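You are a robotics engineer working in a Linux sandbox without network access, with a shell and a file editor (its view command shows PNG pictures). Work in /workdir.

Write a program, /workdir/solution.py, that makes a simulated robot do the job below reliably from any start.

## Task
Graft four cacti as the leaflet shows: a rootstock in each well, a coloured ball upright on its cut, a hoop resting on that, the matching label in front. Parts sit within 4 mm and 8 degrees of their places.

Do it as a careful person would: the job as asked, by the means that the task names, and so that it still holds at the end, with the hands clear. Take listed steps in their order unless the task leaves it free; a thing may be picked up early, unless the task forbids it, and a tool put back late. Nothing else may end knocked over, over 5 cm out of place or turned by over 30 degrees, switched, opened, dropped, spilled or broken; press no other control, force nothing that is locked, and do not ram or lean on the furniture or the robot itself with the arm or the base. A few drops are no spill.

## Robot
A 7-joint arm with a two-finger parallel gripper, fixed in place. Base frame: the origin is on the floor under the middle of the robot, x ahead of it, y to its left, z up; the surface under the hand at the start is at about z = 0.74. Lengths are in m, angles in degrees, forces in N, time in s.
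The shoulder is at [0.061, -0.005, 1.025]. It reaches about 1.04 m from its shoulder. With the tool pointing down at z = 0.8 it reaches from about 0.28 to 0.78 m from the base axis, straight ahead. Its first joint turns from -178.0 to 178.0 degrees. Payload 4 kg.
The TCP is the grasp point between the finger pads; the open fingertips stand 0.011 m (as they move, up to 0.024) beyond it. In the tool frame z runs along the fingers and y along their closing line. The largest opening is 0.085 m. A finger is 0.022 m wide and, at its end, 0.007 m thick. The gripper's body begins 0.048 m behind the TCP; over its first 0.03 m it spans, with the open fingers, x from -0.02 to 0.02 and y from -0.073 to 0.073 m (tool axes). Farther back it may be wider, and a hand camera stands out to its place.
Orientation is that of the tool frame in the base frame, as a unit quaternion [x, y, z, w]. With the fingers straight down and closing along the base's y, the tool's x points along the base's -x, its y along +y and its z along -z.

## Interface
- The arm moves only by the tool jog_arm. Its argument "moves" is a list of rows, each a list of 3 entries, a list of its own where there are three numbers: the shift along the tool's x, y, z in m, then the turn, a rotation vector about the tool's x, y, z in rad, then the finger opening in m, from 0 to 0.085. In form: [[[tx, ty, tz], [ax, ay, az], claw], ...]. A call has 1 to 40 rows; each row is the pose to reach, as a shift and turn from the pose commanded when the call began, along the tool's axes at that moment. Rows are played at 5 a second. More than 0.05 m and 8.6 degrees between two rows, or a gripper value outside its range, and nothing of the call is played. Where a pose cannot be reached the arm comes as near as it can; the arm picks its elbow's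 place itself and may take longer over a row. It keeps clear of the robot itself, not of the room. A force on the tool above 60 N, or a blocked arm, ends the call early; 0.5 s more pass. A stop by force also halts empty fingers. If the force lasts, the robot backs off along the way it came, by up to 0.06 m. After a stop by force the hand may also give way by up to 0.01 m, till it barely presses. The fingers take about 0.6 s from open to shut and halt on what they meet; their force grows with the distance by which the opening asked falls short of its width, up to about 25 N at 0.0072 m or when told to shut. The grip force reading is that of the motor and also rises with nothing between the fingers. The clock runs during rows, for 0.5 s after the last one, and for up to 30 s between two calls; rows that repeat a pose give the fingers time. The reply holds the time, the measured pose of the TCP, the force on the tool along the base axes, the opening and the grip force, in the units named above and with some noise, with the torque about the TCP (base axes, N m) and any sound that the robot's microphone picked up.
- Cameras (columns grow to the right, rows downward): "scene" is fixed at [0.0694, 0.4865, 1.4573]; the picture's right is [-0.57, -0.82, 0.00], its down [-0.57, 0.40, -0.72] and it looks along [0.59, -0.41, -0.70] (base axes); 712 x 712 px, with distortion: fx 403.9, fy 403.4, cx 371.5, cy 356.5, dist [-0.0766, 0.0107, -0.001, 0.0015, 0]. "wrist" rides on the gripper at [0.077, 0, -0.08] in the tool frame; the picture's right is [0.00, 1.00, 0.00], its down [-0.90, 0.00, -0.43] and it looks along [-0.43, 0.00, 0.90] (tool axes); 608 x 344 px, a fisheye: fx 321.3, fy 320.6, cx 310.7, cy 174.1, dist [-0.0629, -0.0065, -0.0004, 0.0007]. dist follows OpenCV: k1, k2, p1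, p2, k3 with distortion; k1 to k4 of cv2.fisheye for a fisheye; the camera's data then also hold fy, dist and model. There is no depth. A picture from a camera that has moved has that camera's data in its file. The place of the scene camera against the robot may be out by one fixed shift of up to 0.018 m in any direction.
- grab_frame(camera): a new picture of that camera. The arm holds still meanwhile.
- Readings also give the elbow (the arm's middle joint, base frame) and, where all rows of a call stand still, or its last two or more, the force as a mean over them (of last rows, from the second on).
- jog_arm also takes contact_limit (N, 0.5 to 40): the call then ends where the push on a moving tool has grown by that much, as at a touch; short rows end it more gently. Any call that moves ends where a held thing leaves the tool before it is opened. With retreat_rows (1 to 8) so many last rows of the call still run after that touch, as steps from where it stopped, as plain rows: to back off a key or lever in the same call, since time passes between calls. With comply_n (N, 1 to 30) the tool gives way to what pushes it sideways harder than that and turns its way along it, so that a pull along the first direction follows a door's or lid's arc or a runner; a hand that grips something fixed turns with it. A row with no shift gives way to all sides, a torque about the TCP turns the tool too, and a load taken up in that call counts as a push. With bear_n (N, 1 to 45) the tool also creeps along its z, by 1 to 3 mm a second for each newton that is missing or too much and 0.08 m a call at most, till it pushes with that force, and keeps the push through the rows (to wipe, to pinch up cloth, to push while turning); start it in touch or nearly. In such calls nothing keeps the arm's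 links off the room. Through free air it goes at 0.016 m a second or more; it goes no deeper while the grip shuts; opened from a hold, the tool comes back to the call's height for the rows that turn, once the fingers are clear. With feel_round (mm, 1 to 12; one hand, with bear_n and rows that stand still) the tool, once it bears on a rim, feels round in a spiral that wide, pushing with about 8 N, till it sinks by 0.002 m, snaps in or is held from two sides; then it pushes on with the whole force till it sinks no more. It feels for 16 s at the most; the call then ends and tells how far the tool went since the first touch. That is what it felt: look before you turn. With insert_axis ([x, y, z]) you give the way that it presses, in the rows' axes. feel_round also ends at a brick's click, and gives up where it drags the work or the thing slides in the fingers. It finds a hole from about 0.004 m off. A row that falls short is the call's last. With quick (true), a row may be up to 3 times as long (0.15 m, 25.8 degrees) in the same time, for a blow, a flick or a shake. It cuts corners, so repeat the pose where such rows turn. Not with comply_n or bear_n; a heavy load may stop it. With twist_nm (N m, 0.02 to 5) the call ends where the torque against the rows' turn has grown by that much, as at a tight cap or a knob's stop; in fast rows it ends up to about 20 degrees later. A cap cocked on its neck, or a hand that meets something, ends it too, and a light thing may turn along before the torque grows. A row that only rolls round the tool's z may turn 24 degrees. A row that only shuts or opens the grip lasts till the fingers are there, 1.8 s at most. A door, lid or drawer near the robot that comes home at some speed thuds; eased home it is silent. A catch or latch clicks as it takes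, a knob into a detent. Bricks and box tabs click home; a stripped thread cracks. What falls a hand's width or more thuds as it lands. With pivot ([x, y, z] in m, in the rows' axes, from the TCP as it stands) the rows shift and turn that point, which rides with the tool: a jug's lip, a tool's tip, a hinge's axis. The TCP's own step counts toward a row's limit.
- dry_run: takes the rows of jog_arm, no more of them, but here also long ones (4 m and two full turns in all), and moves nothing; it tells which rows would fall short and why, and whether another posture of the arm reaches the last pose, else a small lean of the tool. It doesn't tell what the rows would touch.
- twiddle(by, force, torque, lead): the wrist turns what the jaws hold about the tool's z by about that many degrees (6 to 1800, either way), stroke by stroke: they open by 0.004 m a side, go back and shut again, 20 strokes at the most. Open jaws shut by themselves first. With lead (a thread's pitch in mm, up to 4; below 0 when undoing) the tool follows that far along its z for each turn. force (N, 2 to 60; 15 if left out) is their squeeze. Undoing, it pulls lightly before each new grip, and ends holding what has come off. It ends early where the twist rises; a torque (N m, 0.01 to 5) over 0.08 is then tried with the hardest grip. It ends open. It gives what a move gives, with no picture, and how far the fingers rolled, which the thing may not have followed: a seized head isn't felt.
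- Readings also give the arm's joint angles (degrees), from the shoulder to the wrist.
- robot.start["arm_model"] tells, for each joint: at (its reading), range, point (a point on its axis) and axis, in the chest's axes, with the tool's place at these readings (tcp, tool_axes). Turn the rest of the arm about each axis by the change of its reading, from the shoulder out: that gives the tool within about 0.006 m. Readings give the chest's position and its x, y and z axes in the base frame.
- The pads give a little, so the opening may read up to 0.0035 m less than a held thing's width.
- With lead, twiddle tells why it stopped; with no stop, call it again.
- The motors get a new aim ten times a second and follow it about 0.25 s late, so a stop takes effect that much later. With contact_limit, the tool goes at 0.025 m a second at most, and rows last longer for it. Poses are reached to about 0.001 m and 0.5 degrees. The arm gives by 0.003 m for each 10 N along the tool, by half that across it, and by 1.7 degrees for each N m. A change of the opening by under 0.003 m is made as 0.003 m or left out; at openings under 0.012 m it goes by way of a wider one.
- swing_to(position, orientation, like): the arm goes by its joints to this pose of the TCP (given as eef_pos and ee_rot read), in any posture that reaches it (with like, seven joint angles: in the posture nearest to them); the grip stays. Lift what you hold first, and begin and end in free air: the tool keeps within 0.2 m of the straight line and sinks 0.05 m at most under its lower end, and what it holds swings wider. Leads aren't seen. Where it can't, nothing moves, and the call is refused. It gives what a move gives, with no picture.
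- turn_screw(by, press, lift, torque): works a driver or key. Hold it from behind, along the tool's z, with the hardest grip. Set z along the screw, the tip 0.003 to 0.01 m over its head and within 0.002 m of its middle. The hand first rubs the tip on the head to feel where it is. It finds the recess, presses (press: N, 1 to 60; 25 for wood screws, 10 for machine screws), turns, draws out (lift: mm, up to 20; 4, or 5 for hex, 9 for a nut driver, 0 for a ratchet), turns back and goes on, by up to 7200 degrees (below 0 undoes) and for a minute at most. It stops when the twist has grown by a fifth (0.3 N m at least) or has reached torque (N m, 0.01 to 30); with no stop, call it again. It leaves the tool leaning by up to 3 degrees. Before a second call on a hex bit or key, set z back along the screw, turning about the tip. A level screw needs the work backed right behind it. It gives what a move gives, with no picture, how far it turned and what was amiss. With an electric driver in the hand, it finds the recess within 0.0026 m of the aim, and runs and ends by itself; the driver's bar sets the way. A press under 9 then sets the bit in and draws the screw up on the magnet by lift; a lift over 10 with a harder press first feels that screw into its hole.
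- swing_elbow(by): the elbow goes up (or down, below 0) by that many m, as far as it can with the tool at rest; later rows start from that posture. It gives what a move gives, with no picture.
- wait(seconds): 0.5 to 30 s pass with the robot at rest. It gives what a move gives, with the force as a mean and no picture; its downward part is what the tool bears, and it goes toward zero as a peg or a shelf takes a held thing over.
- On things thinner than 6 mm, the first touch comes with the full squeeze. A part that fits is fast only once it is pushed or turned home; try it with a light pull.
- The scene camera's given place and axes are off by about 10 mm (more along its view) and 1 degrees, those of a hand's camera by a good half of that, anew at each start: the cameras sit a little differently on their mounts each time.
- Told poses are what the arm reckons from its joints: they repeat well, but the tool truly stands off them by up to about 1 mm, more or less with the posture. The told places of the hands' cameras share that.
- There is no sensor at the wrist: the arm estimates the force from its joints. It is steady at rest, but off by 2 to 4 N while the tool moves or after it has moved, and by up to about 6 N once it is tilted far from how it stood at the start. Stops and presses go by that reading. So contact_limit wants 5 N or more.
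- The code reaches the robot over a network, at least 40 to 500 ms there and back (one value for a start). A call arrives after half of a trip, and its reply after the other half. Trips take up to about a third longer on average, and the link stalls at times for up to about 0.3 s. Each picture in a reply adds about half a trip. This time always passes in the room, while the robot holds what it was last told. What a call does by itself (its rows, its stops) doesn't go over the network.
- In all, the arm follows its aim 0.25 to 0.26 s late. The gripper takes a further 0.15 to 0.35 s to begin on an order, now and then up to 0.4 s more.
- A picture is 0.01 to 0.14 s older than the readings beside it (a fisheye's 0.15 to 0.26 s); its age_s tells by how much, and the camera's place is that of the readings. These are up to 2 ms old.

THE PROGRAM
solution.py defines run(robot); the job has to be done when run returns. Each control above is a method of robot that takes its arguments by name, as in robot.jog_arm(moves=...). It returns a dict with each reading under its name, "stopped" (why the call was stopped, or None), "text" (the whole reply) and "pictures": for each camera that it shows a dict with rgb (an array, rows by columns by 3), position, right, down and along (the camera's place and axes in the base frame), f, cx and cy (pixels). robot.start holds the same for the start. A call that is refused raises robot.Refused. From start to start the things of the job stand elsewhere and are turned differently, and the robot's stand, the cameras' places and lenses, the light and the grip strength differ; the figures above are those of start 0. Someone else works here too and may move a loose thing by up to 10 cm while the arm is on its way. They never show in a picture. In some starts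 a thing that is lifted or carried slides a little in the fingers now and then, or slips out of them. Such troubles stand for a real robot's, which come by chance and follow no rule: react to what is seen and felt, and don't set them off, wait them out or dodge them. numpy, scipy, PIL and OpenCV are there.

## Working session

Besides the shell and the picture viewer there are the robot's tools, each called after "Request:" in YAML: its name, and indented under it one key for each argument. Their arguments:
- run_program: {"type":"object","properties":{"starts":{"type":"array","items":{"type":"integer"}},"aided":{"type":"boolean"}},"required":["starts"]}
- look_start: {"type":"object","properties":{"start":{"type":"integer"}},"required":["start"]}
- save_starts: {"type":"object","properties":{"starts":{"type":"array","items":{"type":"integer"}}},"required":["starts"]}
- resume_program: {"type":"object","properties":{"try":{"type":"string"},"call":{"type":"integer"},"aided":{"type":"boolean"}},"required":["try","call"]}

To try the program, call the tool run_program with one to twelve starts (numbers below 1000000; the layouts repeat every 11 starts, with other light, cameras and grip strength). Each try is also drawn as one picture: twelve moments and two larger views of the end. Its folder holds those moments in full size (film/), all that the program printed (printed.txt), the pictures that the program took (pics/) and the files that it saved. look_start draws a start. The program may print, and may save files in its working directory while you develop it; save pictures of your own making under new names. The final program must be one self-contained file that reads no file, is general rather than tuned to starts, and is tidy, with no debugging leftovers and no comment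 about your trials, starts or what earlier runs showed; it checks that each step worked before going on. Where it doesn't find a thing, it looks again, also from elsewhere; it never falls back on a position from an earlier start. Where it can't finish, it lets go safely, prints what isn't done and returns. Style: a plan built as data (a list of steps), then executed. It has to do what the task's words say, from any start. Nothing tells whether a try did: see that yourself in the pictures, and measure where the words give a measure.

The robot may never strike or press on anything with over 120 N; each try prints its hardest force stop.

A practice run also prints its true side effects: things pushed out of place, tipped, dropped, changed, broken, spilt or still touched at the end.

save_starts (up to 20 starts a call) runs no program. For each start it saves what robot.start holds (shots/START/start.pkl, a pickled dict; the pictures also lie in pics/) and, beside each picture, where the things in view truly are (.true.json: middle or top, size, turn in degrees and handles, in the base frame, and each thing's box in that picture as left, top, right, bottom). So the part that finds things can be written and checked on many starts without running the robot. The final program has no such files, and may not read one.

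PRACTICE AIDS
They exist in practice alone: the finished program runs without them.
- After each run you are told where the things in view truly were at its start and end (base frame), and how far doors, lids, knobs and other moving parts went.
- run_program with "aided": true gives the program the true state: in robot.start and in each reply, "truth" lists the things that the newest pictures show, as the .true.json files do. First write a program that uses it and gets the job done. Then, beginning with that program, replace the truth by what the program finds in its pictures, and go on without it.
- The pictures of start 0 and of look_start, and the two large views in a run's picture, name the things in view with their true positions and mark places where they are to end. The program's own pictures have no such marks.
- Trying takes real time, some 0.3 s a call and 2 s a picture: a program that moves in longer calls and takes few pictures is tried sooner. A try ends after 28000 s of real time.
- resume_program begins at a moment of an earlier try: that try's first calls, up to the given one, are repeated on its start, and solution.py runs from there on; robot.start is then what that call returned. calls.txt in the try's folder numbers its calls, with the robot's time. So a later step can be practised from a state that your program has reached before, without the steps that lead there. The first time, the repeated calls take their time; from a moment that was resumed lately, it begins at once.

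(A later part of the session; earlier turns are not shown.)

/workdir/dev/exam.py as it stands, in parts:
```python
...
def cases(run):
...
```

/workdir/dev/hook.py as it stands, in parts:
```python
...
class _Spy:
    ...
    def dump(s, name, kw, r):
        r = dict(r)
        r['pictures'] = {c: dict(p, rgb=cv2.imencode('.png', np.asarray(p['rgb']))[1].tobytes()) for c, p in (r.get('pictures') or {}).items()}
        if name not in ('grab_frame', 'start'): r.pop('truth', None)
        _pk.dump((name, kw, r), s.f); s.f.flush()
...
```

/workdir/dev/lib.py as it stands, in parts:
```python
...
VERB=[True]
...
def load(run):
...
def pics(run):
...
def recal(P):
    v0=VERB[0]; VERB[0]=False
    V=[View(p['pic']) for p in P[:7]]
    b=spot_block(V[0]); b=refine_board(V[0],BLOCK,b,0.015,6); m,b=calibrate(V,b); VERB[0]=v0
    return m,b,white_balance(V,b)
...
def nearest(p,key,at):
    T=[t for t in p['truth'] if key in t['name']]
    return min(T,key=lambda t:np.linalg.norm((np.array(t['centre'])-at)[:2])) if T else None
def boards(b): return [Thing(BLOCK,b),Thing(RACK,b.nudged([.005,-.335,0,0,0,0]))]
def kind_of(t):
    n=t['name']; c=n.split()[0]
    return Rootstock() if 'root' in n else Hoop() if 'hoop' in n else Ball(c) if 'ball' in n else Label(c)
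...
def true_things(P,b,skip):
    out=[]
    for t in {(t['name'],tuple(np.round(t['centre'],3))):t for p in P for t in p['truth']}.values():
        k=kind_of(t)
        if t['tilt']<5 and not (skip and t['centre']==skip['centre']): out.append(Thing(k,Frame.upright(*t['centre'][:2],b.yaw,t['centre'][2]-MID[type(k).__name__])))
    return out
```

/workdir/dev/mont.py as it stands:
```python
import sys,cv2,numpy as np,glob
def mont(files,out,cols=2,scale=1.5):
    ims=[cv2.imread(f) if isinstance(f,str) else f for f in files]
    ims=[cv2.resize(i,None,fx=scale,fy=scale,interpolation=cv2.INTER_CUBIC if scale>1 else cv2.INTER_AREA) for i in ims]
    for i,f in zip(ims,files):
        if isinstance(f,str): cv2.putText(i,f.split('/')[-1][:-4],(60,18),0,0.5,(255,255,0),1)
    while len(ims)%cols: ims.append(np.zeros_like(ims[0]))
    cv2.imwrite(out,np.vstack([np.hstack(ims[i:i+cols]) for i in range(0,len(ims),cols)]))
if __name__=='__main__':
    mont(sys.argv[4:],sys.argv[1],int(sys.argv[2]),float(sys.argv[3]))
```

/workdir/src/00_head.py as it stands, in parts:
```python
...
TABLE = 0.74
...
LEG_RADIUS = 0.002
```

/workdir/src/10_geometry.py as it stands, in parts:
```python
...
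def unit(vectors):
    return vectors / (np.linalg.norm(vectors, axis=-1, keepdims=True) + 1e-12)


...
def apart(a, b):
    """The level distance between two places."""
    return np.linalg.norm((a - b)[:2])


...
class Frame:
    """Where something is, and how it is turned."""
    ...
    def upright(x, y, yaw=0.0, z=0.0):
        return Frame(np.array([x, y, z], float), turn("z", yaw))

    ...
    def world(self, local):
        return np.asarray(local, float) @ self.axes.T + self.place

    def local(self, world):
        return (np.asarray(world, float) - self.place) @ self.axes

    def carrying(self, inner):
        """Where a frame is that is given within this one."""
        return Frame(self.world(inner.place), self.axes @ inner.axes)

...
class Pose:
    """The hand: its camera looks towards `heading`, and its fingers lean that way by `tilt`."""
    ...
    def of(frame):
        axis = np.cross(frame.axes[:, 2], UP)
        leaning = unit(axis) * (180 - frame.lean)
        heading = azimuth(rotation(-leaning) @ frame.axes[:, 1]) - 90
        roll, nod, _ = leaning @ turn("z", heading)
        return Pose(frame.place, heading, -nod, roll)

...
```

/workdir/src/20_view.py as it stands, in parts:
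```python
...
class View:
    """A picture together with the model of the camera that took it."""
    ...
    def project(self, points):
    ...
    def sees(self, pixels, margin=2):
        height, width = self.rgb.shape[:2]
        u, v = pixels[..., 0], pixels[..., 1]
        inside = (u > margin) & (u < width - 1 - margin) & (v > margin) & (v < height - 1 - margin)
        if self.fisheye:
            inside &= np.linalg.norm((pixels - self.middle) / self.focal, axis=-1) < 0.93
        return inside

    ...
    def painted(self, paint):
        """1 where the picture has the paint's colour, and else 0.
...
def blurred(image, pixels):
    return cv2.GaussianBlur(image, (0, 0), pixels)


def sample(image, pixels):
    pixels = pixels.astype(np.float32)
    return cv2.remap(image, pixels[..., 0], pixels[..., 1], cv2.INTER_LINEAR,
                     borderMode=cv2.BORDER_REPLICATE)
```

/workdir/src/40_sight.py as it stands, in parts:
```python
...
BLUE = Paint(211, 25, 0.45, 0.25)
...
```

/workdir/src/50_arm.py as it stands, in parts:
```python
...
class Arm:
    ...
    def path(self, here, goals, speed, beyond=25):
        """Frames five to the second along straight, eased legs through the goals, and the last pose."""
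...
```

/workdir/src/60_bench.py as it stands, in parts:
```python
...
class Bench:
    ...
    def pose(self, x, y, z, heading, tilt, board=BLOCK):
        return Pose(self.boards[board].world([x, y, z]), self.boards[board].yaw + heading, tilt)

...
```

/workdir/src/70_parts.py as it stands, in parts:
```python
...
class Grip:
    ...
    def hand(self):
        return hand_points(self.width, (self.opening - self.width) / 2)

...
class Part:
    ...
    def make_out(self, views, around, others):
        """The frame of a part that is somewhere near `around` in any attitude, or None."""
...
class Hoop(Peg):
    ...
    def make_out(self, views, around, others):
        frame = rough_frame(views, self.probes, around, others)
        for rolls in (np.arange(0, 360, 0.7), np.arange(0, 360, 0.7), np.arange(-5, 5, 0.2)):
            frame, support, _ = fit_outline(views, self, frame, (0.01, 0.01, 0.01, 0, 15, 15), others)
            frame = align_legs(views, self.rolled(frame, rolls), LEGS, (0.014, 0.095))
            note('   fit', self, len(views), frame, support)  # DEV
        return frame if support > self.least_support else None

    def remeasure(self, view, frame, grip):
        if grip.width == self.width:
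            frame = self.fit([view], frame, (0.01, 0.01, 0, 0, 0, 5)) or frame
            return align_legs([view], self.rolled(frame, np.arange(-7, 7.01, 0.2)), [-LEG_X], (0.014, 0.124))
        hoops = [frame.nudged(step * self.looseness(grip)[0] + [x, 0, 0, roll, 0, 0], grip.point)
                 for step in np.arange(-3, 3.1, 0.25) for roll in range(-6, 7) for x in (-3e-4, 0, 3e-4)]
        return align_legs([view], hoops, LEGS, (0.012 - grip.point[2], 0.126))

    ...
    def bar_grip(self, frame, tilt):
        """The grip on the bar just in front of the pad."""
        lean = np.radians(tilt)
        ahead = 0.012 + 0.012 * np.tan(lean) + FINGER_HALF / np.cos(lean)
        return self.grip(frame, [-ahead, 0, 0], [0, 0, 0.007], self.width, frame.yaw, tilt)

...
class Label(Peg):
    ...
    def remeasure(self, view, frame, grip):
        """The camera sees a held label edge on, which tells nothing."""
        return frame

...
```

Request:
run_program:
  starts: [101,103,104,105]
  aided: true

```text
start 101: the program ran to its end; ended at 984 s after 447 calls; force stops 0; side effects: none; picture: runs/020_start101/film.png
truly, at the start (base frame, m): potted rootstock middle [0.632, -0.327, 0.785], turned 116.0 degrees; red cactus ball middle [0.574, -0.196, 0.753], turned 39.0 degrees; grafting hoop middle [0.198, -0.622, 0.812], turned -54.0 degrees; red plant label middle [0.107, -0.577, 0.782], turned -144.0 degrees; potted rootstock middle [0.705, -0.297, 0.785], turned -130.0 degrees; yellow cactus ball middle [0.392, -0.263, 0.753], turned -132.0 degrees; grafting hoop middle [0.158, -0.652, 0.812], turned -54.0 degrees; yellow plant label middle [0.025, -0.636, 0.782], turned -144.0 degrees; potted rootstock middle [0.718, -0.447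, 0.785], turned -142.0 degrees; pink cactus ball middle [0.664, -0.202, 0.753], turned -143.0 degrees; grafting hoop middle [0.117, -0.681, 0.812], turned -54.0 degrees; pink plant label middle [0.147, -0.548, 0.782], turned -144.0 degrees; potted rootstock middle [0.773, -0.361, 0.785], turned 113.0 degrees; orange cactus ball middle [0.523, -0.262, 0.753], turned -146.0 degrees; grafting hoop middle [0.076, -0.71, 0.812], turned -54.0 degrees; orange plant label middle [0.066, -0.606, 0.782], turned -144.0 degrees
truly, at the end (base frame, m): potted rootstock middle [0.311, -0.535, 0.795], turned 77.0 degrees; red cactus ball middle [0.51, -0.391, 0.853], turned 2.0 degrees; grafting hoop middle [0.281, -0.241, 0.808], turned 54.0 degrees; red plant label middle [0.107, -0.577, 0.782], turned -144.0 degrees; grafting hoop middle [0.158, -0.652, 0.812], turned -54.0 degrees; yellow plant label middle [0.025, -0.636, 0.782], turned -144.0 degrees; potted rootstock middle [0.374, -0.49, 0.795], turned -125.0 degrees; pink cactus ball middle [0.372, -0.492, 0.853], turned 176.0 degrees; grafting hoop middle [0.117, -0.681, 0.812], turned -54.0 degrees; pink plant label middle [0.147, -0.548, 0.782], turned -144.0 degrees; potted rootstock middle [0.505, -0.394, 0.795], turned 47.0 degrees; orange cactus ball middle [0.31, -0.535, 0.853], turned 175.0 degrees; grafting hoop middle [0.076, -0.71, 0.812], turned -54.0 degrees; orange plant label middle [0.066, -0.606, 0.782], turned -144.0 degrees
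Trouble with the rootstock at well 2: it is no longer there.
Trouble with the hoop at well 1: it slipped out of the fingers.
Trouble with the hoop at well 1: it slipped out of the fingers.
Trouble with the red ball at well 1: it slipped out of the fingers.
Can't go on: 0.08600000000000001 is not a number from 0 to 0.085.
Not done: the red ball at well 1, the yellow ball at well 2, the hoop at well 1, the hoop at well 2, the hoop at well 3, the hoop at well 4, the red label at well 1, the yellow label at well 2, the pink label at well 3, the orange label at well 4.

start 103: the program ran to its end; ended at 1855 s after 837 calls; force stops 0; side effects: none; picture: runs/020_start103/film.png
truly, at the start (base frame, m): potted rootstock middle [0.602, 0.267, 0.785], turned -17.0 degrees; red cactus ball middle [0.488, 0.351, 0.753], turned -81.0 degrees; grafting hoop middle [0.645, -0.247, 0.812], turned 7.0 degrees; red plant label middle [0.562, -0.306, 0.782], turned -83.0 degrees; potted rootstock middle [0.559, 0.405, 0.785], turned -79.0 degrees; yellow cactus ball middle [0.497, 0.241, 0.753], turned -69.0 degrees; grafting hoop middle [0.652, -0.296, 0.812], turned 7.0 degrees; yellow plant label middle [0.575, -0.405, 0.782], turned -83.0 degrees; potted rootstock middle [0.706, 0.209, 0.785], turned -94.0 degrees; pink cactus ball middle [0.424, 0.46, 0.753], turned -10.0 degrees; grafting hoop middle [0.658, -0.346, 0.812], turned 7.0 degrees; pink plant label middle [0.556, -0.256, 0.782], turned -83.0 degrees; potted rootstock middle [0.684, 0.314, 0.785], turned -99.0 degrees; orange cactus ball middle [0.406, 0.204, 0.753], turned -101.0 degrees; grafting hoop middle [0.664, -0.396, 0.812], turned 7.0 degrees; orange plant label middle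 [0.569, -0.356, 0.782], turned -83.0 degrees
truly, at the end (base frame, m): potted rootstock middle [0.611, -0.026, 0.795], turned -37.0 degrees; red cactus ball middle [0.592, 0.132, 0.853], turned -22.0 degrees; grafting hoop middle [0.534, -0.413, 0.773], turned -129.0 degrees; red plant label middle [0.527, 0.123, 0.788], turned -83.0 degrees; potted rootstock middle [0.592, 0.132, 0.795], turned -102.0 degrees; yellow cactus ball middle [0.649, 0.077, 0.791], turned -47.0 degrees; grafting hoop middle [0.592, 0.131, 0.818], turned -173.0 degrees; yellow plant label middle [0.574, -0.406, 0.782], turned -83.0 degrees; potted rootstock middle [0.622, -0.106, 0.795], turned -117.0 degrees; grafting hoop middle [0.612, -0.028, 0.818], turned 7.0 degrees; pink plant label middle [0.547, -0.036, 0.788], turned -83.0 degrees; potted rootstock middle [0.603, 0.054, 0.795], turned -128.0 degrees; orange cactus ball middle [0.622, -0.108, 0.853], turned -144.0 degrees; grafting hoop middle [0.623, -0.106, 0.818], turned 7.0 degrees; orange plant label middle [0.557, -0.115, 0.788], turned -83.0 degrees
Trouble with the rootstock at well 2: it slipped out of the fingers.
Trouble with the hoop at well 1: it slipped out of the fingers.
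Trouble with the red ball at well 1: it slipped out of the fingers.
Trouble with the yellow ball at well 2: it slipped out of the fingers.
Trouble with the red ball at well 1: it slipped out of the fingers.
Trouble with the yellow ball at well 2: it is not found standing.
Trouble with the yellow ball at well 2: it is not found standing.
Trouble with the yellow ball at well 2: it is not found standing.
Trouble with the yellow ball at well 2: it is not found standing.
Trouble with the yellow ball at well 2: it is not found standing.
Trouble with the hoop at well 1: it slipped out of the fingers.
Not done: the yellow ball at well 2, the hoop at well 2, the yellow label at well 2.

start 104: the program crashed; ended at 727 s after 358 calls; force stops 0; side effects: graft hoop is still touched; picture: runs/020_start104/film.png
truly, at the start (base frame, m): potted rootstock middle [0.613, 0.084, 0.785], turned -21.0 degrees; red cactus ball middle [0.419, 0.072, 0.753], turned -95.0 degrees; grafting hoop middle [0.577, -0.434, 0.812], turned 0.0 degrees; red plant label middle [0.487, -0.482, 0.782], turned -90.0 degrees; potted rootstock middle [0.591, 0.221, 0.785], turned -91.0 degrees; yellow cactus ball middle [0.386, -0.022, 0.753], turned 22.0 degrees; grafting hoop middle [0.577, -0.484, 0.812], turned 0.0 degrees; yellow plant label middle [0.487, -0.582, 0.782], turned -90.0 degrees; potted rootstock middle [0.69, 0.069, 0.785], turned -99.0 degrees; pink cactus ball middle [0.597, 0.297, 0.753], turned -86.0 degrees; grafting hoop middle [0.577, -0.534, 0.812], turned 0.0 degrees; pink plant label middle [0.487, -0.432, 0.782], turned -90.0 degrees; potted rootstock middle [0.712, 0.215, 0.785], turned -110.0 degrees; orange cactus ball middle [0.53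, 0.158, 0.753], turned -102.0 degrees; grafting hoop middle [0.577, -0.584, 0.812], turned 0.0 degrees; orange plant label middle [0.487, -0.532, 0.782], turned -90.0 degrees
truly, at the end (base frame, m): grafting hoop middle [0.47, 0.11, 0.897], turned -166.0 degrees; potted rootstock middle [0.573, -0.131, 0.795], turned -122.0 degrees; yellow cactus ball middle [0.381, -0.171, 0.755], turned -17.0 degrees; potted rootstock middle [0.572, -0.212, 0.795], turned -127.0 degrees; pink cactus ball middle [0.572, -0.212, 0.853], turned -131.0 degrees; potted rootstock middle [0.572, -0.05, 0.795], turned -140.0 degrees
ed(part.hover * UP), part.corners(start, end))
    ~~~~~~~~~~~^^^^^^^^^^^^^^^^^^^^^^^^^^^^^^^^^^^^^^^^^^^^^^^^^^^^^^^^^^^^^^^
  File "solution.py", line 1767, in _carry_dropping
    _carry(self, goal, corners)
    ~~~~~~^^^^^^^^^^^^^^^^^^^^^
  File "solution.py", line 986, in carry
    self.arm.move(*way, last, goal, speed=0.12)
    ~~~~~~~~~~~~~^^^^^^^^^^^^^^^^^^^^^^^^^^^^^^
  File "solution.py", line 791, in move
    stopped = self.play(goals, speed, beyond)
  File "solution.py", line 1781, in _play_dropping
    self.reading = self.robot.jog_arm(moves=rows); self.aim = batch[-1]
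                   ~~~~~~~~~~~~~~~~~~^^^^^^^^^^^^
  File "solution.py", line 1807, in call
    r = getattr(s.r, name)(**kw); s.n += 1; s.dump(name, kw, r)
           ~~~~~~~~~~~~^^
Refused: 0.08600000000000001 is not a number from 0 to 0.085

During handling of the above exception, another exception occurred:

Traceback (most recent call last):
  File "solution.py", line 1825, in run
    try: _run(_Spy(robot))
         ~~~~^^^^^^^^^^^^^
  File "solution.py", line 1754, in run
    let_go(bench)
    ~~~~~~^^^^^^^
  File "solution.py", line 1517, in let_go
    arm.feel_to(arm.pose.raised_to(TABLE), 0.015)
    ~~~~~~~~~~~^^^^^^^^^^^^^^^^^^^^^^^^^^^^^^^^^^
  File "solution.py", line 802, in feel_to
    stopped = self.play([goal], speed, contact_limit=force)
  File "solution.py", line 1769, in _play_dropping
    if _drop['left'] is None: return _play(self, goals, speed, beyond, **options)
                                     ~~~~~^^^^^^^^^^^^^^^^^^^^^^^^^^^^^^^^^^^^^^^
  File "solution.py", line 771, in play
    self.reading, self.aim = self.robot.jog_arm(moves=rows, **options), batch[-1]
                             ~~~~~~~~~~~~~~~~~~^^^^^^^^^^^^^^^^^^^^^^^
  File "solution.py", line 1807, in call
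    r = getattr(s.r, name)(**kw); s.n += 1; s.dump(name, kw, r)
Refused: row 1 steps farther than a row can; nothing moved

start 105: the program ran to its end; ended at 912 s after 406 calls; force stops 0; side effects: none; picture: runs/020_start105/film.png
truly, at the start (base frame, m): potted rootstock middle [0.583, 0.108, 0.785], turned -93.0 degrees; red cactus ball middle [0.541, 0.222, 0.753], turned -78.0 degrees; grafting hoop middle [0.622, -0.405, 0.812], turned 4.0 degrees; red plant label middle [0.535, -0.459, 0.782], turned -86.0 degrees; potted rootstock middle [0.604, 0.194, 0.785], turned -166.0 degrees; yellow cactus ball middle [0.428, -0.015, 0.753], turned -88.0 degrees; grafting hoop middle [0.625, -0.455, 0.812], turned 4.0 degrees; yellow plant label middle [0.542, -0.558, 0.782], turned -86.0 degrees; potted rootstock middle [0.685, 0.055, 0.785], turned -70.0 degrees; pink cactus ball middle [0.439, 0.196, 0.753], turned -110.0 degrees; grafting hoop middle [0.628, -0.504, 0.812], turned 4.0 degrees; pink plant label middle [0.532, -0.409, 0.782], turned -86.0 degrees; potted rootstock middle [0.725, 0.249, 0.785], turned -61.0 degrees; orange cactus ball middle [0.455, 0.14, 0.753], turned -117.0 degrees; grafting hoop middle [0.631, -0.554, 0.812], turned 4.0 degrees; orange plant label middle [0.538, -0.509, 0.782], turned -86.0 degrees
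truly, at the end (base frame, m): potted rootstock middle [0.602, -0.183, 0.795], turned -119.0 degrees; red cactus ball middle [0.59, -0.024, 0.853], turned -104.0 degrees; grafting hoop middle [0.591, -0.025, 0.818], turned 4.0 degrees; red plant label middle [0.525, -0.028, 0.788], turned -86.0 degrees; potted rootstock middle [0.597, -0.103, 0.795], turned 168.0 degrees; yellow cactus ball middle [0.596, -0.104, 0.853], turned -98.0 degrees; grafting hoop middle [0.596, -0.104, 0.818], turned 4.0 degrees; yellow plant label middle [0.529, -0.108, 0.788], turned -86.0 degrees; potted rootstock middle [0.607, -0.263, 0.795], turned -96.0 degrees; pink cactus ball middle [0.602, -0.183, 0.853], turned -166.0 degrees; grafting hoop middle [0.602, -0.184, 0.818], turned 4.0 degrees; pink plant label middle [0.536, -0.188, 0.788], turned -86.0 degrees; potted rootstock middle [0.591, -0.023, 0.795], turned -87.0 degrees; orange cactus ball middle [0.607, -0.264, 0.853], turned -158.0 degrees; grafting hoop middle [0.607, -0.263, 0.818], turned 4.0 degrees; orange plant label middle [0.541, -0.267, 0.788], turned -86.0 degrees
Trouble with the hoop at well 1: it slipped out of the fingers.
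All four cacti are grafted.
```

```bash
cd /workdir; python3 dev/sum.py 020; python3 dev/judge.py 020
```

```text
020_start101 | r2@76 it is no longer there | r2@101 ex:rootstock l1/0 e2 | h1@239 DROP | h1@254 DROP | h1@288 ex:hoop l84/85 e2 | h1@319 ex:ball l1/0 e1 | h1@348 ex:ball l173/180 e3 | b1@348 no way yellow ball  | no way yellow ball  | no way hoop  | b1@394 ex:hoop l88/90 e2 | no way yellow ball  | no way yellow ball  | b1@397 DROP | b1@436 ex:hoop l179/180 e1 | b2@436 no way yellow ball  | no way yellow ball  | no way hoop  | b2@439 DROP | 0.08600000000000001 is not a number from 0 t | 
020_start103 | r2@73 LEFT | r2@102 ex:rootstock l2/0 e2 | h1@233 DROP | h1@267 ex:hoop l111/110 e2 | h1@294 ex:ball l93/89 e1 | b2@294 no way yellow ball  | no way yellow ball  | no way hoop  | b2@336 ex:hoop l90/90 e1 | b2@368 ex:ball l2/0 e1 | b1@368 no way yellow ball  | no way yellow ball  | b1@373 DROP | b1@406 ex:hoop l100/100 e1 | no way hoop  | b1@446 ex:hoop l87/90 e3 | b2@446 no way yellow ball  | no way yellow ball  | b2@448 DROP | b2@481 ex:hoop l94/90 e5 | b1@481 no way yellow ball  | no way yellow ball  | b1@483 DROP | b1@513 ex:hoop l9/112 e94 | no way yellow ball  | no way yellow ball  | no way hoop  | no way hoop  | b2@535 no way yellow ball  | no way yellow ball  | ...
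020_start104 | r3@54 it is no longer there | r3@82 ex:rootstock l1/0 e2 | h1@238 DROP | h1@271 ex:hoop l86/90 e2 | h1@299 ex:ball l90/89 e2 | b2@299 no way yellow ball  | b2@348 ex:ball l90/89 e1 | no way hoop  | b2@351 DROP | 0.08600000000000001 is not a number from 0 t | raise Refused(got["refused"]) | raise Refused(got["refused"]) | 
020_start105 | h1@199 DROP | h1@229 ex:hoop l0/0 e1 | 
020_start101 | BAD | root 2.0mm 0° | actus 77.4mm 180° | hoop 272.7mm 180° | plant 450.9mm 0°
020_start103 | BAD | root 1.7mm 0° | actus 81.5mm 89° | hoop 79.0mm 0° | plant 451.9mm 4°
020_start104 | BAD | root 1.8mm 0° | actus 218.3mm 89° | hoop 192.4mm 90° | plant 980.7mm 0°
020_start105 | OK  | root 1.2mm 0° | actus 2.0mm 0° | hoop 2.1mm 0° | plant 1.8mm 4°
```

```bash
cd /workdir && export OMP_NUM_THREADS=1; for s in 101 103 104; do grep -h "calib\|DROP\|examined yellow\|no way yellow" runs/020_start$s/out.txt | cut -c1-170 | uniq | head -7; done; python3 dev/exam.py ball 020
```

```text
calib [ 2.9 -5.2 -5.1] [-0.21 -0.03 -0.19] F(0.4073 -0.4649 0.0000 y-54.5 l0.0) [12, 11, 6, 12, 6, 11, 9] 0.3179
  !! DROP hoop 0 F(0.1836 -0.5988 0.9099 y125.5 l170.0)
  !! DROP hoop 41 F(0.4895 -0.3736 0.9389 y125.5 l170.0)
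  examined yellow ball [ 0.444 -0.505  0.77 ] F(0.4426 -0.4877 0.7926 y-40.5 l173.1) TRUE-est [ 0.1  2.8 -1.6] yaw -36.0 tilt 180
  no way yellow ball F(0.4426 -0.4877 0.7926 y-40.5 l173.1) 12
  !! DROP hoop 8 F(0.3024 -0.3229 0.9299 y-42.6 l138.6)
  no way yellow ball F(0.4426 -0.4877 0.7926 y-40.5 l173.1) 12
calib [-1.2  1.5  0.9] [-0.2   0.04  0.13] F(0.6070 0.0129 0.0000 y7.2 l0.0) [12, 10, 6, 12, 6, 11, 9] 0.3133
  !! DROP hoop 43 F(0.5657 0.1286 0.9389 y-172.8 l170.0)
  examined yellow ball [0.653 0.076 0.77 ] F(0.6469 0.0757 0.7902 y128.1 l93.1) TRUE-est [-0.3 -0.2  0.9] yaw -47.0 tilt 89
  no way yellow ball F(0.6469 0.0757 0.7902 y128.1 l93.1) 0
  !! DROP hoop 37 F(0.5392 -0.2416 0.9134 y101.3 l135.0)
  no way yellow ball F(0.6469 0.0757 0.7902 y128.1 l93.1) 0
  !! DROP hoop 24 F(0.5190 -0.2337 0.9287 y61.7 l134.4)
calib [-4.2  3.  -9.5] [-0.6  -0.34  0.01] F(0.5720 -0.1718 0.0000 y-0.1 l0.0) [12, 11, 8, 12, 6, 11, 10] 0.3344
  !! DROP hoop 40 F(0.5458 -0.0517 0.9389 y179.9 l170.0)
  examined yellow ball [ 0.617 -0.187  0.77 ] F(0.6054 -0.1699 0.7912 y-4.7 l89.7) TRUE-est [-2.2  0.9 -0.2] yaw 177.0 tilt 89
  no way yellow ball F(0.6054 -0.1699 0.7912 y-4.7 l89.7) 6
  examined yellow ball [ 0.38  -0.171  0.77 ] F(0.3814 -0.1725 0.7554 y161.8 l90.0) TRUE-est [-1.  -0.4 -0.4] yaw -17.0 tilt 89
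  !! DROP hoop 54 F(0.5940 0.1034 0.8085 y105.3 l159.5)
020_start101@319 red ball sup 0.86 lean 19 | true at [-0.     0.127  0.853] tilt 0 err [ 1.1  0.2 -0.2]
020_start101@348 yellow ball sup 0.65 lean 47 | true at [0.037 0.017 0.789] tilt 180 err [ 0.4  0.4 -1.5]
020_start103@294 yellow ball NONE | true at [0.049 0.058 0.791] tilt 89 
020_start103@368 red ball sup 0.85 lean 20 | true at [0.005 0.122 0.853] tilt 0 err [-0.1 -0.3  0.4]
020_start103@641 orange ball sup 0.69 lean 114 | true at [-0.015 -0.077  0.789] tilt 0 err [ 0.  -0.6  0.7]
020_start104@299 yellow ball sup 0.68 lean 115 | true at [0.031 0.001 0.791] tilt 89 err [-1.3 -0.1  0.1]
020_start104@348 yellow ball sup 0.84 lean 93 | true at [-0.191  0.     0.755] tilt 89 err [0.7 0.  0. ]
```

View /workdir/v/m1.png

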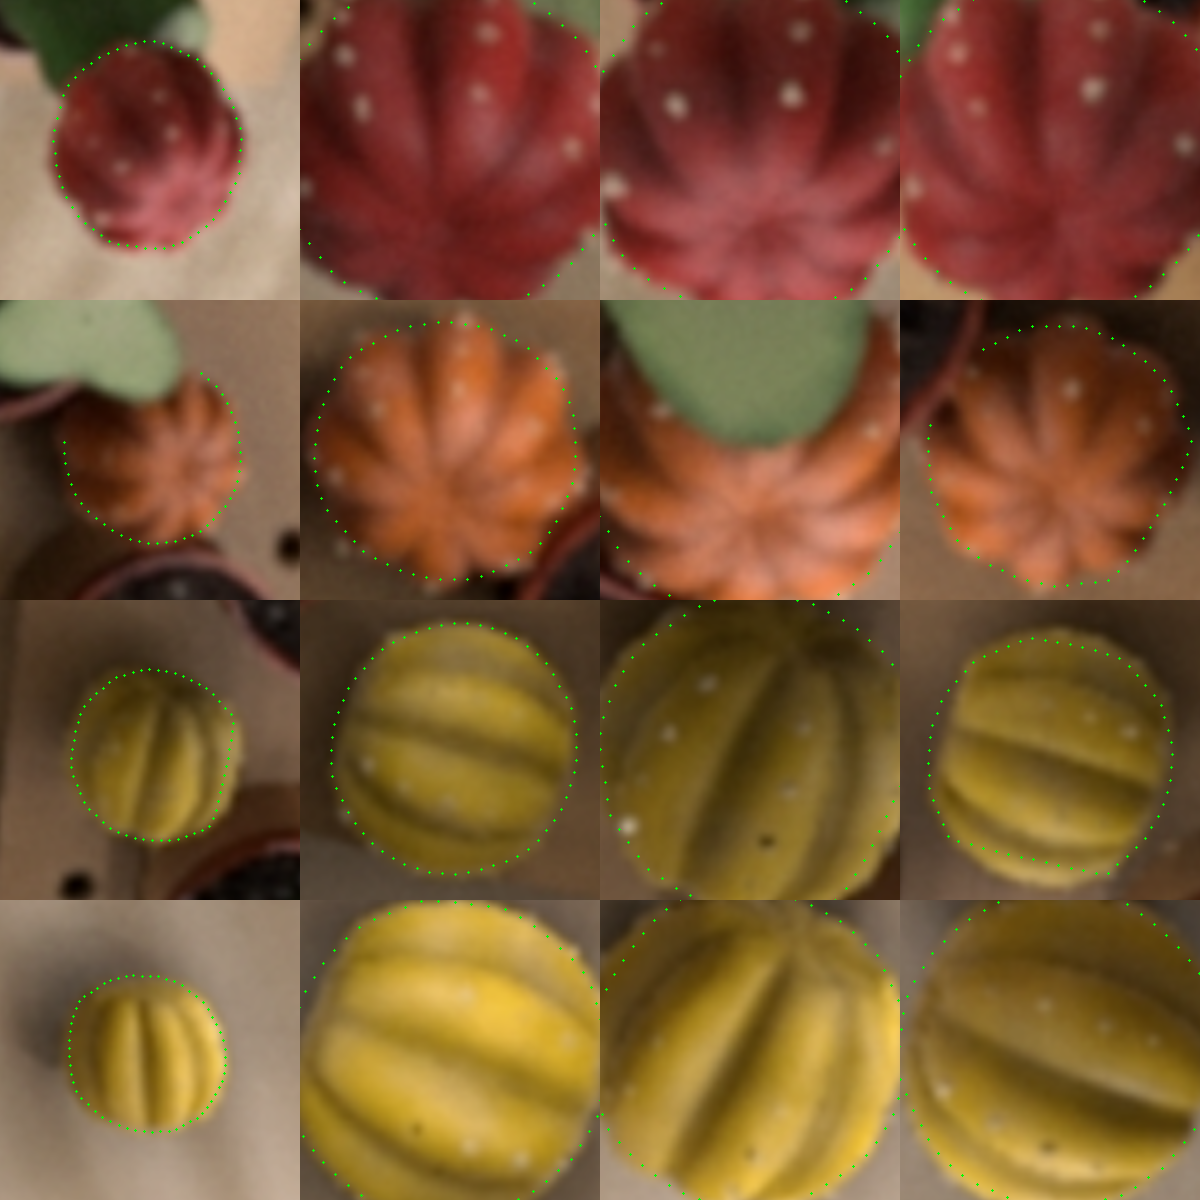

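```bash
cd /workdir && for d in runs/*/; do [ -f $d/out.txt ] && awk -v d=$d '/^==/{s=$0} /relocate/{r=$2" "$3} /left the tool/{print d, s, "|", r, $2, $5,$6,$7}' $d/out.txt; done | cut -c6-110; ls runs | wc -l; python3 dev/exam.py hoop 020_start103 | cut -c1-150
```

```text
005_start0/  |  [ 0.8873] err [
010_start1/ == the hoop at well 1 |  181] in row 5:
010_start1/ == the hoop at well 4 |  260] in row 7:
010_start1/ == the yellow label at well 2 |  321] in row 6:
010_start1/ == the pink label at well 3 |  359] in row 6:
011_start1/ == the yellow ball at well 2 |  126] in row 6:
011_start1/ == the pink label at well 3 |  414] in row 11:
011_start1/ == the orange label at well 4 |  452] in row 20:
011_start11/ == the rootstock at well 3 |  68] in row 7:
011_start9/ == the hoop at well 2 |  250] in row 11:
013_start9/ == the rootstock at well 1 | rootstock F(0.7926 120] in row 5:
013_start9/ == the hoop at well 2 | hoop F(0.5427 463] in row 7:
016_start110/ == the hoop at well 2 | hoop F(0.4584 354] in row 8:
016_start112/ == the rootstock at well 2 | rootstock F(0.7044 114] in row 10:
016_start112/ == the yellow label at well 2 | yellow label 484] in row 24:
019_start102/ == the orange ball at well 4 | orange ball 294] in row 24:
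019_start102/ == the pink label at well 3 | pink label 707] in row 23:
019_start102/ == the orange label at well 4 | pink label 809] in row 31:
019_start9/ == the rootstock at well 1 | rootstock F(0.7174 166] in row 5:
020_start103/ == the rootstock at well 2 | rootstock F(0.6828 75] in row 12:
52
020_start103@267 hoop sup 0.75 lean 111 | true at [0.014 0.058 0.807] tilt 110 err [-1.9  1.1  0.6]
020_start103@336 hoop sup 0.69 lean 90 | true at [0.019 0.282 0.751] tilt 90 err [ 0.2 -1.2 -0.8]
020_start103@406 hoop sup 0.80 lean 100 | true at [-0.075 -0.256  0.807] tilt 100 err [-0.5 -0.1  0.7]
020_start103@446 hoop sup 0.84 lean 87 | true at [-0.188 -0.201  0.751] tilt 90 err [ 0.1 -1.3  3.1]
020_start103@481 hoop sup 0.85 lean 94 | true at [-0.212 -0.165  0.751] tilt 90 err [-1.1  1.  -4.5]
020_start103@513 hoop sup 0.82 lean 9 | true at [-0.126 -0.413  0.773] tilt 112 err [ 36.8 -30.9  81.1]
020_start103@611 hoop sup 0.79 lean 83 | true at [-0.027 -0.223  0.779] tilt 85 err [-0.4 -1.1  1.9]
```

View /workdir/v/m1.png

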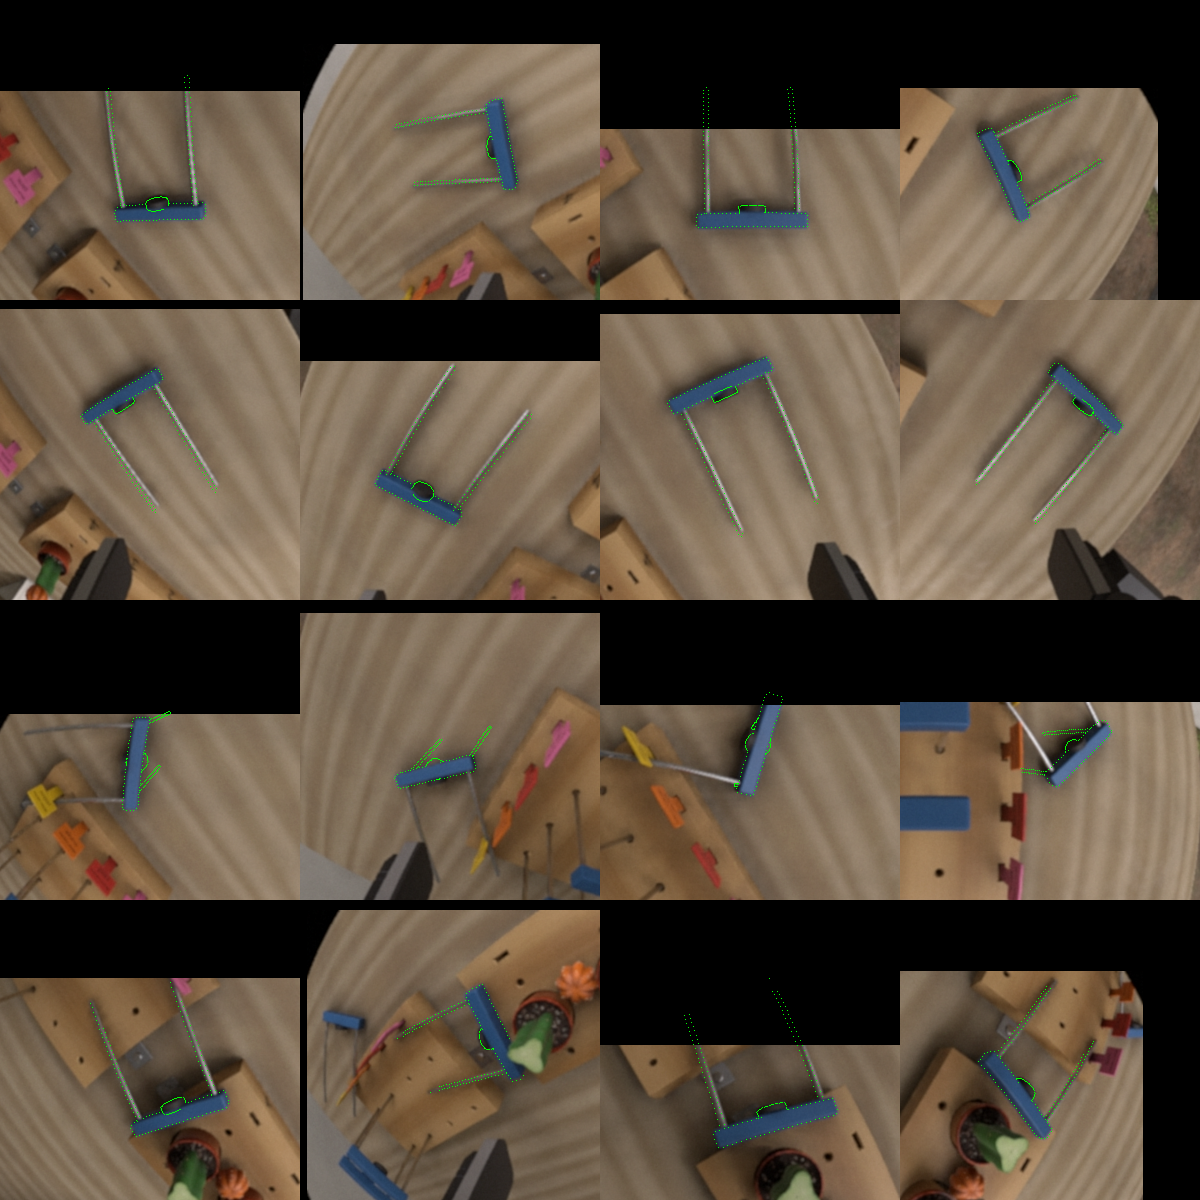

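```bash
cd /workdir && export OMP_NUM_THREADS=1; cat > dev/hoopcases.py <<'E'
exec(open('/workdir/dev/exam.py').read().split('def job')[0])
C=pickle.load(open('/workdir/dev/hoops.pkl','rb')) if os.path.exists('/workdir/dev/hoops.pkl') else {}
VERB[0]=False
for run in sorted(os.path.basename(d) for a in sys.argv[1:] for d in glob.glob('/workdir/runs/'+a+('' if 'start' in a else '_*'))):
    cs=[c for c in cases(run) if c[0]==Hoop()]
    if not cs: continue
    L,P=pics(run); m,b,bal=recal(P)
    for part,place,ps in cs:
        Q=[p for p in P if p['i'] in ps]; V=[View(p['pic'],m,bal,boards(b)) for p in Q]
        T=[t for p in Q for t in p['truth'] if kind_of(t)==part and apart(np.array(t['centre']),place)<0.10]
        if not T: continue
        t=min(T,key=lambda t:apart(np.array(t['centre']),place)-(t['tilt']>5)); O=true_things(Q,b,t); f=rough_frame(V,part.probes,place,O)
        C['%s@%d'%(run,ps[-1])]=dict(true=t,Q=Q,m=m,bal=bal,block=(b.place,b.axes),rough=(f.place,f.axes))
pickle.dump(C,open('/workdir/dev/hoops.pkl','wb')); print(len(C))
E
python3 dev/hoopcases.py 014 015 016 019 020; cat > dev/hooptest.py <<'E'
exec(open('/workdir/dev/lib.py').read()); VERB[0]=False
C=pickle.load(open('/workdir/dev/hoops.pkl','rb'))
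def make(mode):
  def align_legs(views, hoops, legs, span):
    points = np.array([[x, 0, -z] for x in legs for z in np.linspace(*span, 50)])
    lines = np.array([hoop.world(points) for hoop in hoops])
    total = -100.0 * (lines[..., 2].min(1) < TABLE)
    for view in views:
        light = blurred(np.log(view.rgb + 20), 0.7)
        aside = LEG_RADIUS * unit(np.cross(lines - view.place, lines[:, 1:2] - lines[:, :1]))
        middle, edge = view.project(lines), view.project(lines + aside)
        across = 0.7 * unit(edge - middle)
        clear = view.sees(middle) * sample(1 - cv2.dilate(view.painted(BLUE), np.ones((5, 5))), middle)
        def step(k): p = middle + k * (edge - middle); return np.linalg.norm(cv2.blur(sample(light, p + across) - sample(light, p - across), (5, 1)), axis=-1)
        if mode==0: S=[np.sqrt(step(-1)),np.sqrt(step(1))]
        if mode==1: S=[np.sqrt(np.mean([step(k) for k in (-1,-.5,0,.5,1)],0))]
        if mode==2: S=[np.sqrt(step(k)) for k in (-1,-.5,0,.5,1)]
        if mode==3: S=[np.sqrt(step(k)) for k in (-.7,.7)]
        if mode==4: S=[np.sqrt(step(k)+step(k/2)) for k in (-.9,.9)]
        for s in S: total += np.log((s * clear).reshape(len(hoops), len(legs), -1).mean(-1) + 0.01).sum(1)
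    return hoops[total.argmax()]
  return align_legs
def job(key):
    global align_legs, rough_frame
    cv2.setNumThreads(1); c=C[key]; b=Frame(*c['block']); V=[View(p['pic'],c['m'],c['bal'],boards(b)) for p in c['Q']]; O=true_things(c['Q'],b,c['true']); out=[]
    rough_frame=lambda *a: Frame(*c['rough'])
    for mode in range(5):
        align_legs=make(mode); f=Hoop().make_out(V,None,O)
        out.append(np.linalg.norm(np.array(c['true']['centre'])-f.world([0,0,-.062]))*1000 if f else 99)
    return key,c['true']['tilt'],np.round(out,1)
import multiprocessing as mp
with mp.Pool(2) as pool: R=pool.map(job,list(C))
for r in R: print(*r)
print(np.mean([np.minimum(r[2],10) for r in R],0))
E
python3 dev/hooptest.py
```

```text
19
016_start110@348 90 [1.2 0.7 0.7 1.4 1.2]
016_start110@380 90 [1.7 1.1 1.8 1.7 1.8]
016_start110@439 91 [1.7 1.4 1.6 1.8 2. ]
019_start9@562 90 [2.3 2.3 2.4 2.5 2.5]
019_start9@644 161 [1.8 1.9 1.9 1.6 1.8]
019_start9@744 161 [1.8 2.2 2.2 2.  2.1]
019_start9@781 87 [2.3 2.  2.  1.9 2. ]
020_start101@288 85 [1.9 1.7 1.8 3.3 2.9]
020_start101@394 90 [2.2 2.1 2.9 2.  2.5]
020_start101@436 180 [0.9 1.  1.  0.8 0.9]
020_start103@267 110 [2.2 2.6 2.4 2.2 2.2]
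020_start103@336 90 [1.4 2.3 3.3 4.8 1.7]
020_start103@406 100 [0.8 0.8 0.8 0.8 0.7]
020_start103@446 90 [3.3 2.3 2.5 4.4 2.9]
020_start103@481 90 [4.7 2.4 2.8 2.4 2.4]
020_start103@513 112 [2.1 2.  2.  2.  2.4]
020_start103@611 85 [2.7 1.4 1.3 3.1 2.7]
020_start104@271 90 [1.7 2.2 2.2 2.7 2.2]
020_start105@229 0 [99 99 99 99 99]
[2.4579 2.2316 2.4    2.7053 2.4684]
```

```bash
cd /workdir && export OMP_NUM_THREADS=1; cat > dev/heldtest.py <<'E'
exec(open('/workdir/dev/hooptest.py').read().split('def job')[0])
import re
def job(run):
    global align_legs
    cv2.setNumThreads(1); L,P=pics(run); m,b,bal=recal(P); out=[]
    for n in re.findall(r'pic (\d+)\]\n   fit hoop 1 .*\n  board',open('/workdir/runs/%s/out.txt'%run).read()):
        p=[p for p in P if p['i']==int(n)][0]; h=hand(p); pose=Pose.of(h)
        if not .01<p['reading']['opening']<.02: continue
        g=Hoop().bar_grip(Frame.upright(0,0),pose.tilt); f=h.carrying(g.held); v=View(p['pic'],m,bal,boards(b)); t=nearest(p,'hoop',f.place); r=[t['tilt']]
        for mode in (0,1):
            align_legs=make(mode); s=Hoop().remeasure(v,f,g); r+=[s.local(t['centre'])[1]*1000, f.local(s.world([0,0,-.13]))[1]*1000]
        out.append(r)
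    return out
import multiprocessing as mp
runs=sorted(os.path.basename(d) for a in sys.argv[1:] for d in glob.glob('/workdir/runs/'+a+('' if 'start' in a else '_*')))
with mp.Pool(2) as pool: R=np.array(sum(pool.map(job,runs),[]))
print(len(R),R.mean(0),R.std(0)); d=R[:,2]-R[:,4]; print(d.std()); print(R[np.argsort(-abs(d))[:8]].round(1))
E
python3 dev/heldtest.py 013 016 019 020
```

```text
57 [ 1.0526 -0.804   0.8935 -0.8138  1.143 ] [4.7144 0.7346 0.8811 1.5328 2.6754]
2.640596854616403
[[ 0.  -0.7  0.9  2.6 -5.9]
 [ 2.  -1.5  2.   2.1 -4.4]
 [ 0.   0.3  0.4 -2.8  5.9]
 [ 3.  -1.1  1.1  2.  -4. ]
 [ 1.  -1.2  1.9  1.8 -3.2]
 [ 0.  -0.8  0.6  2.2 -4.5]
 [ 0.  -0.5 -0.7  2.4 -5.8]
 [ 1.  -0.7  1.9  2.  -3.1]]
```

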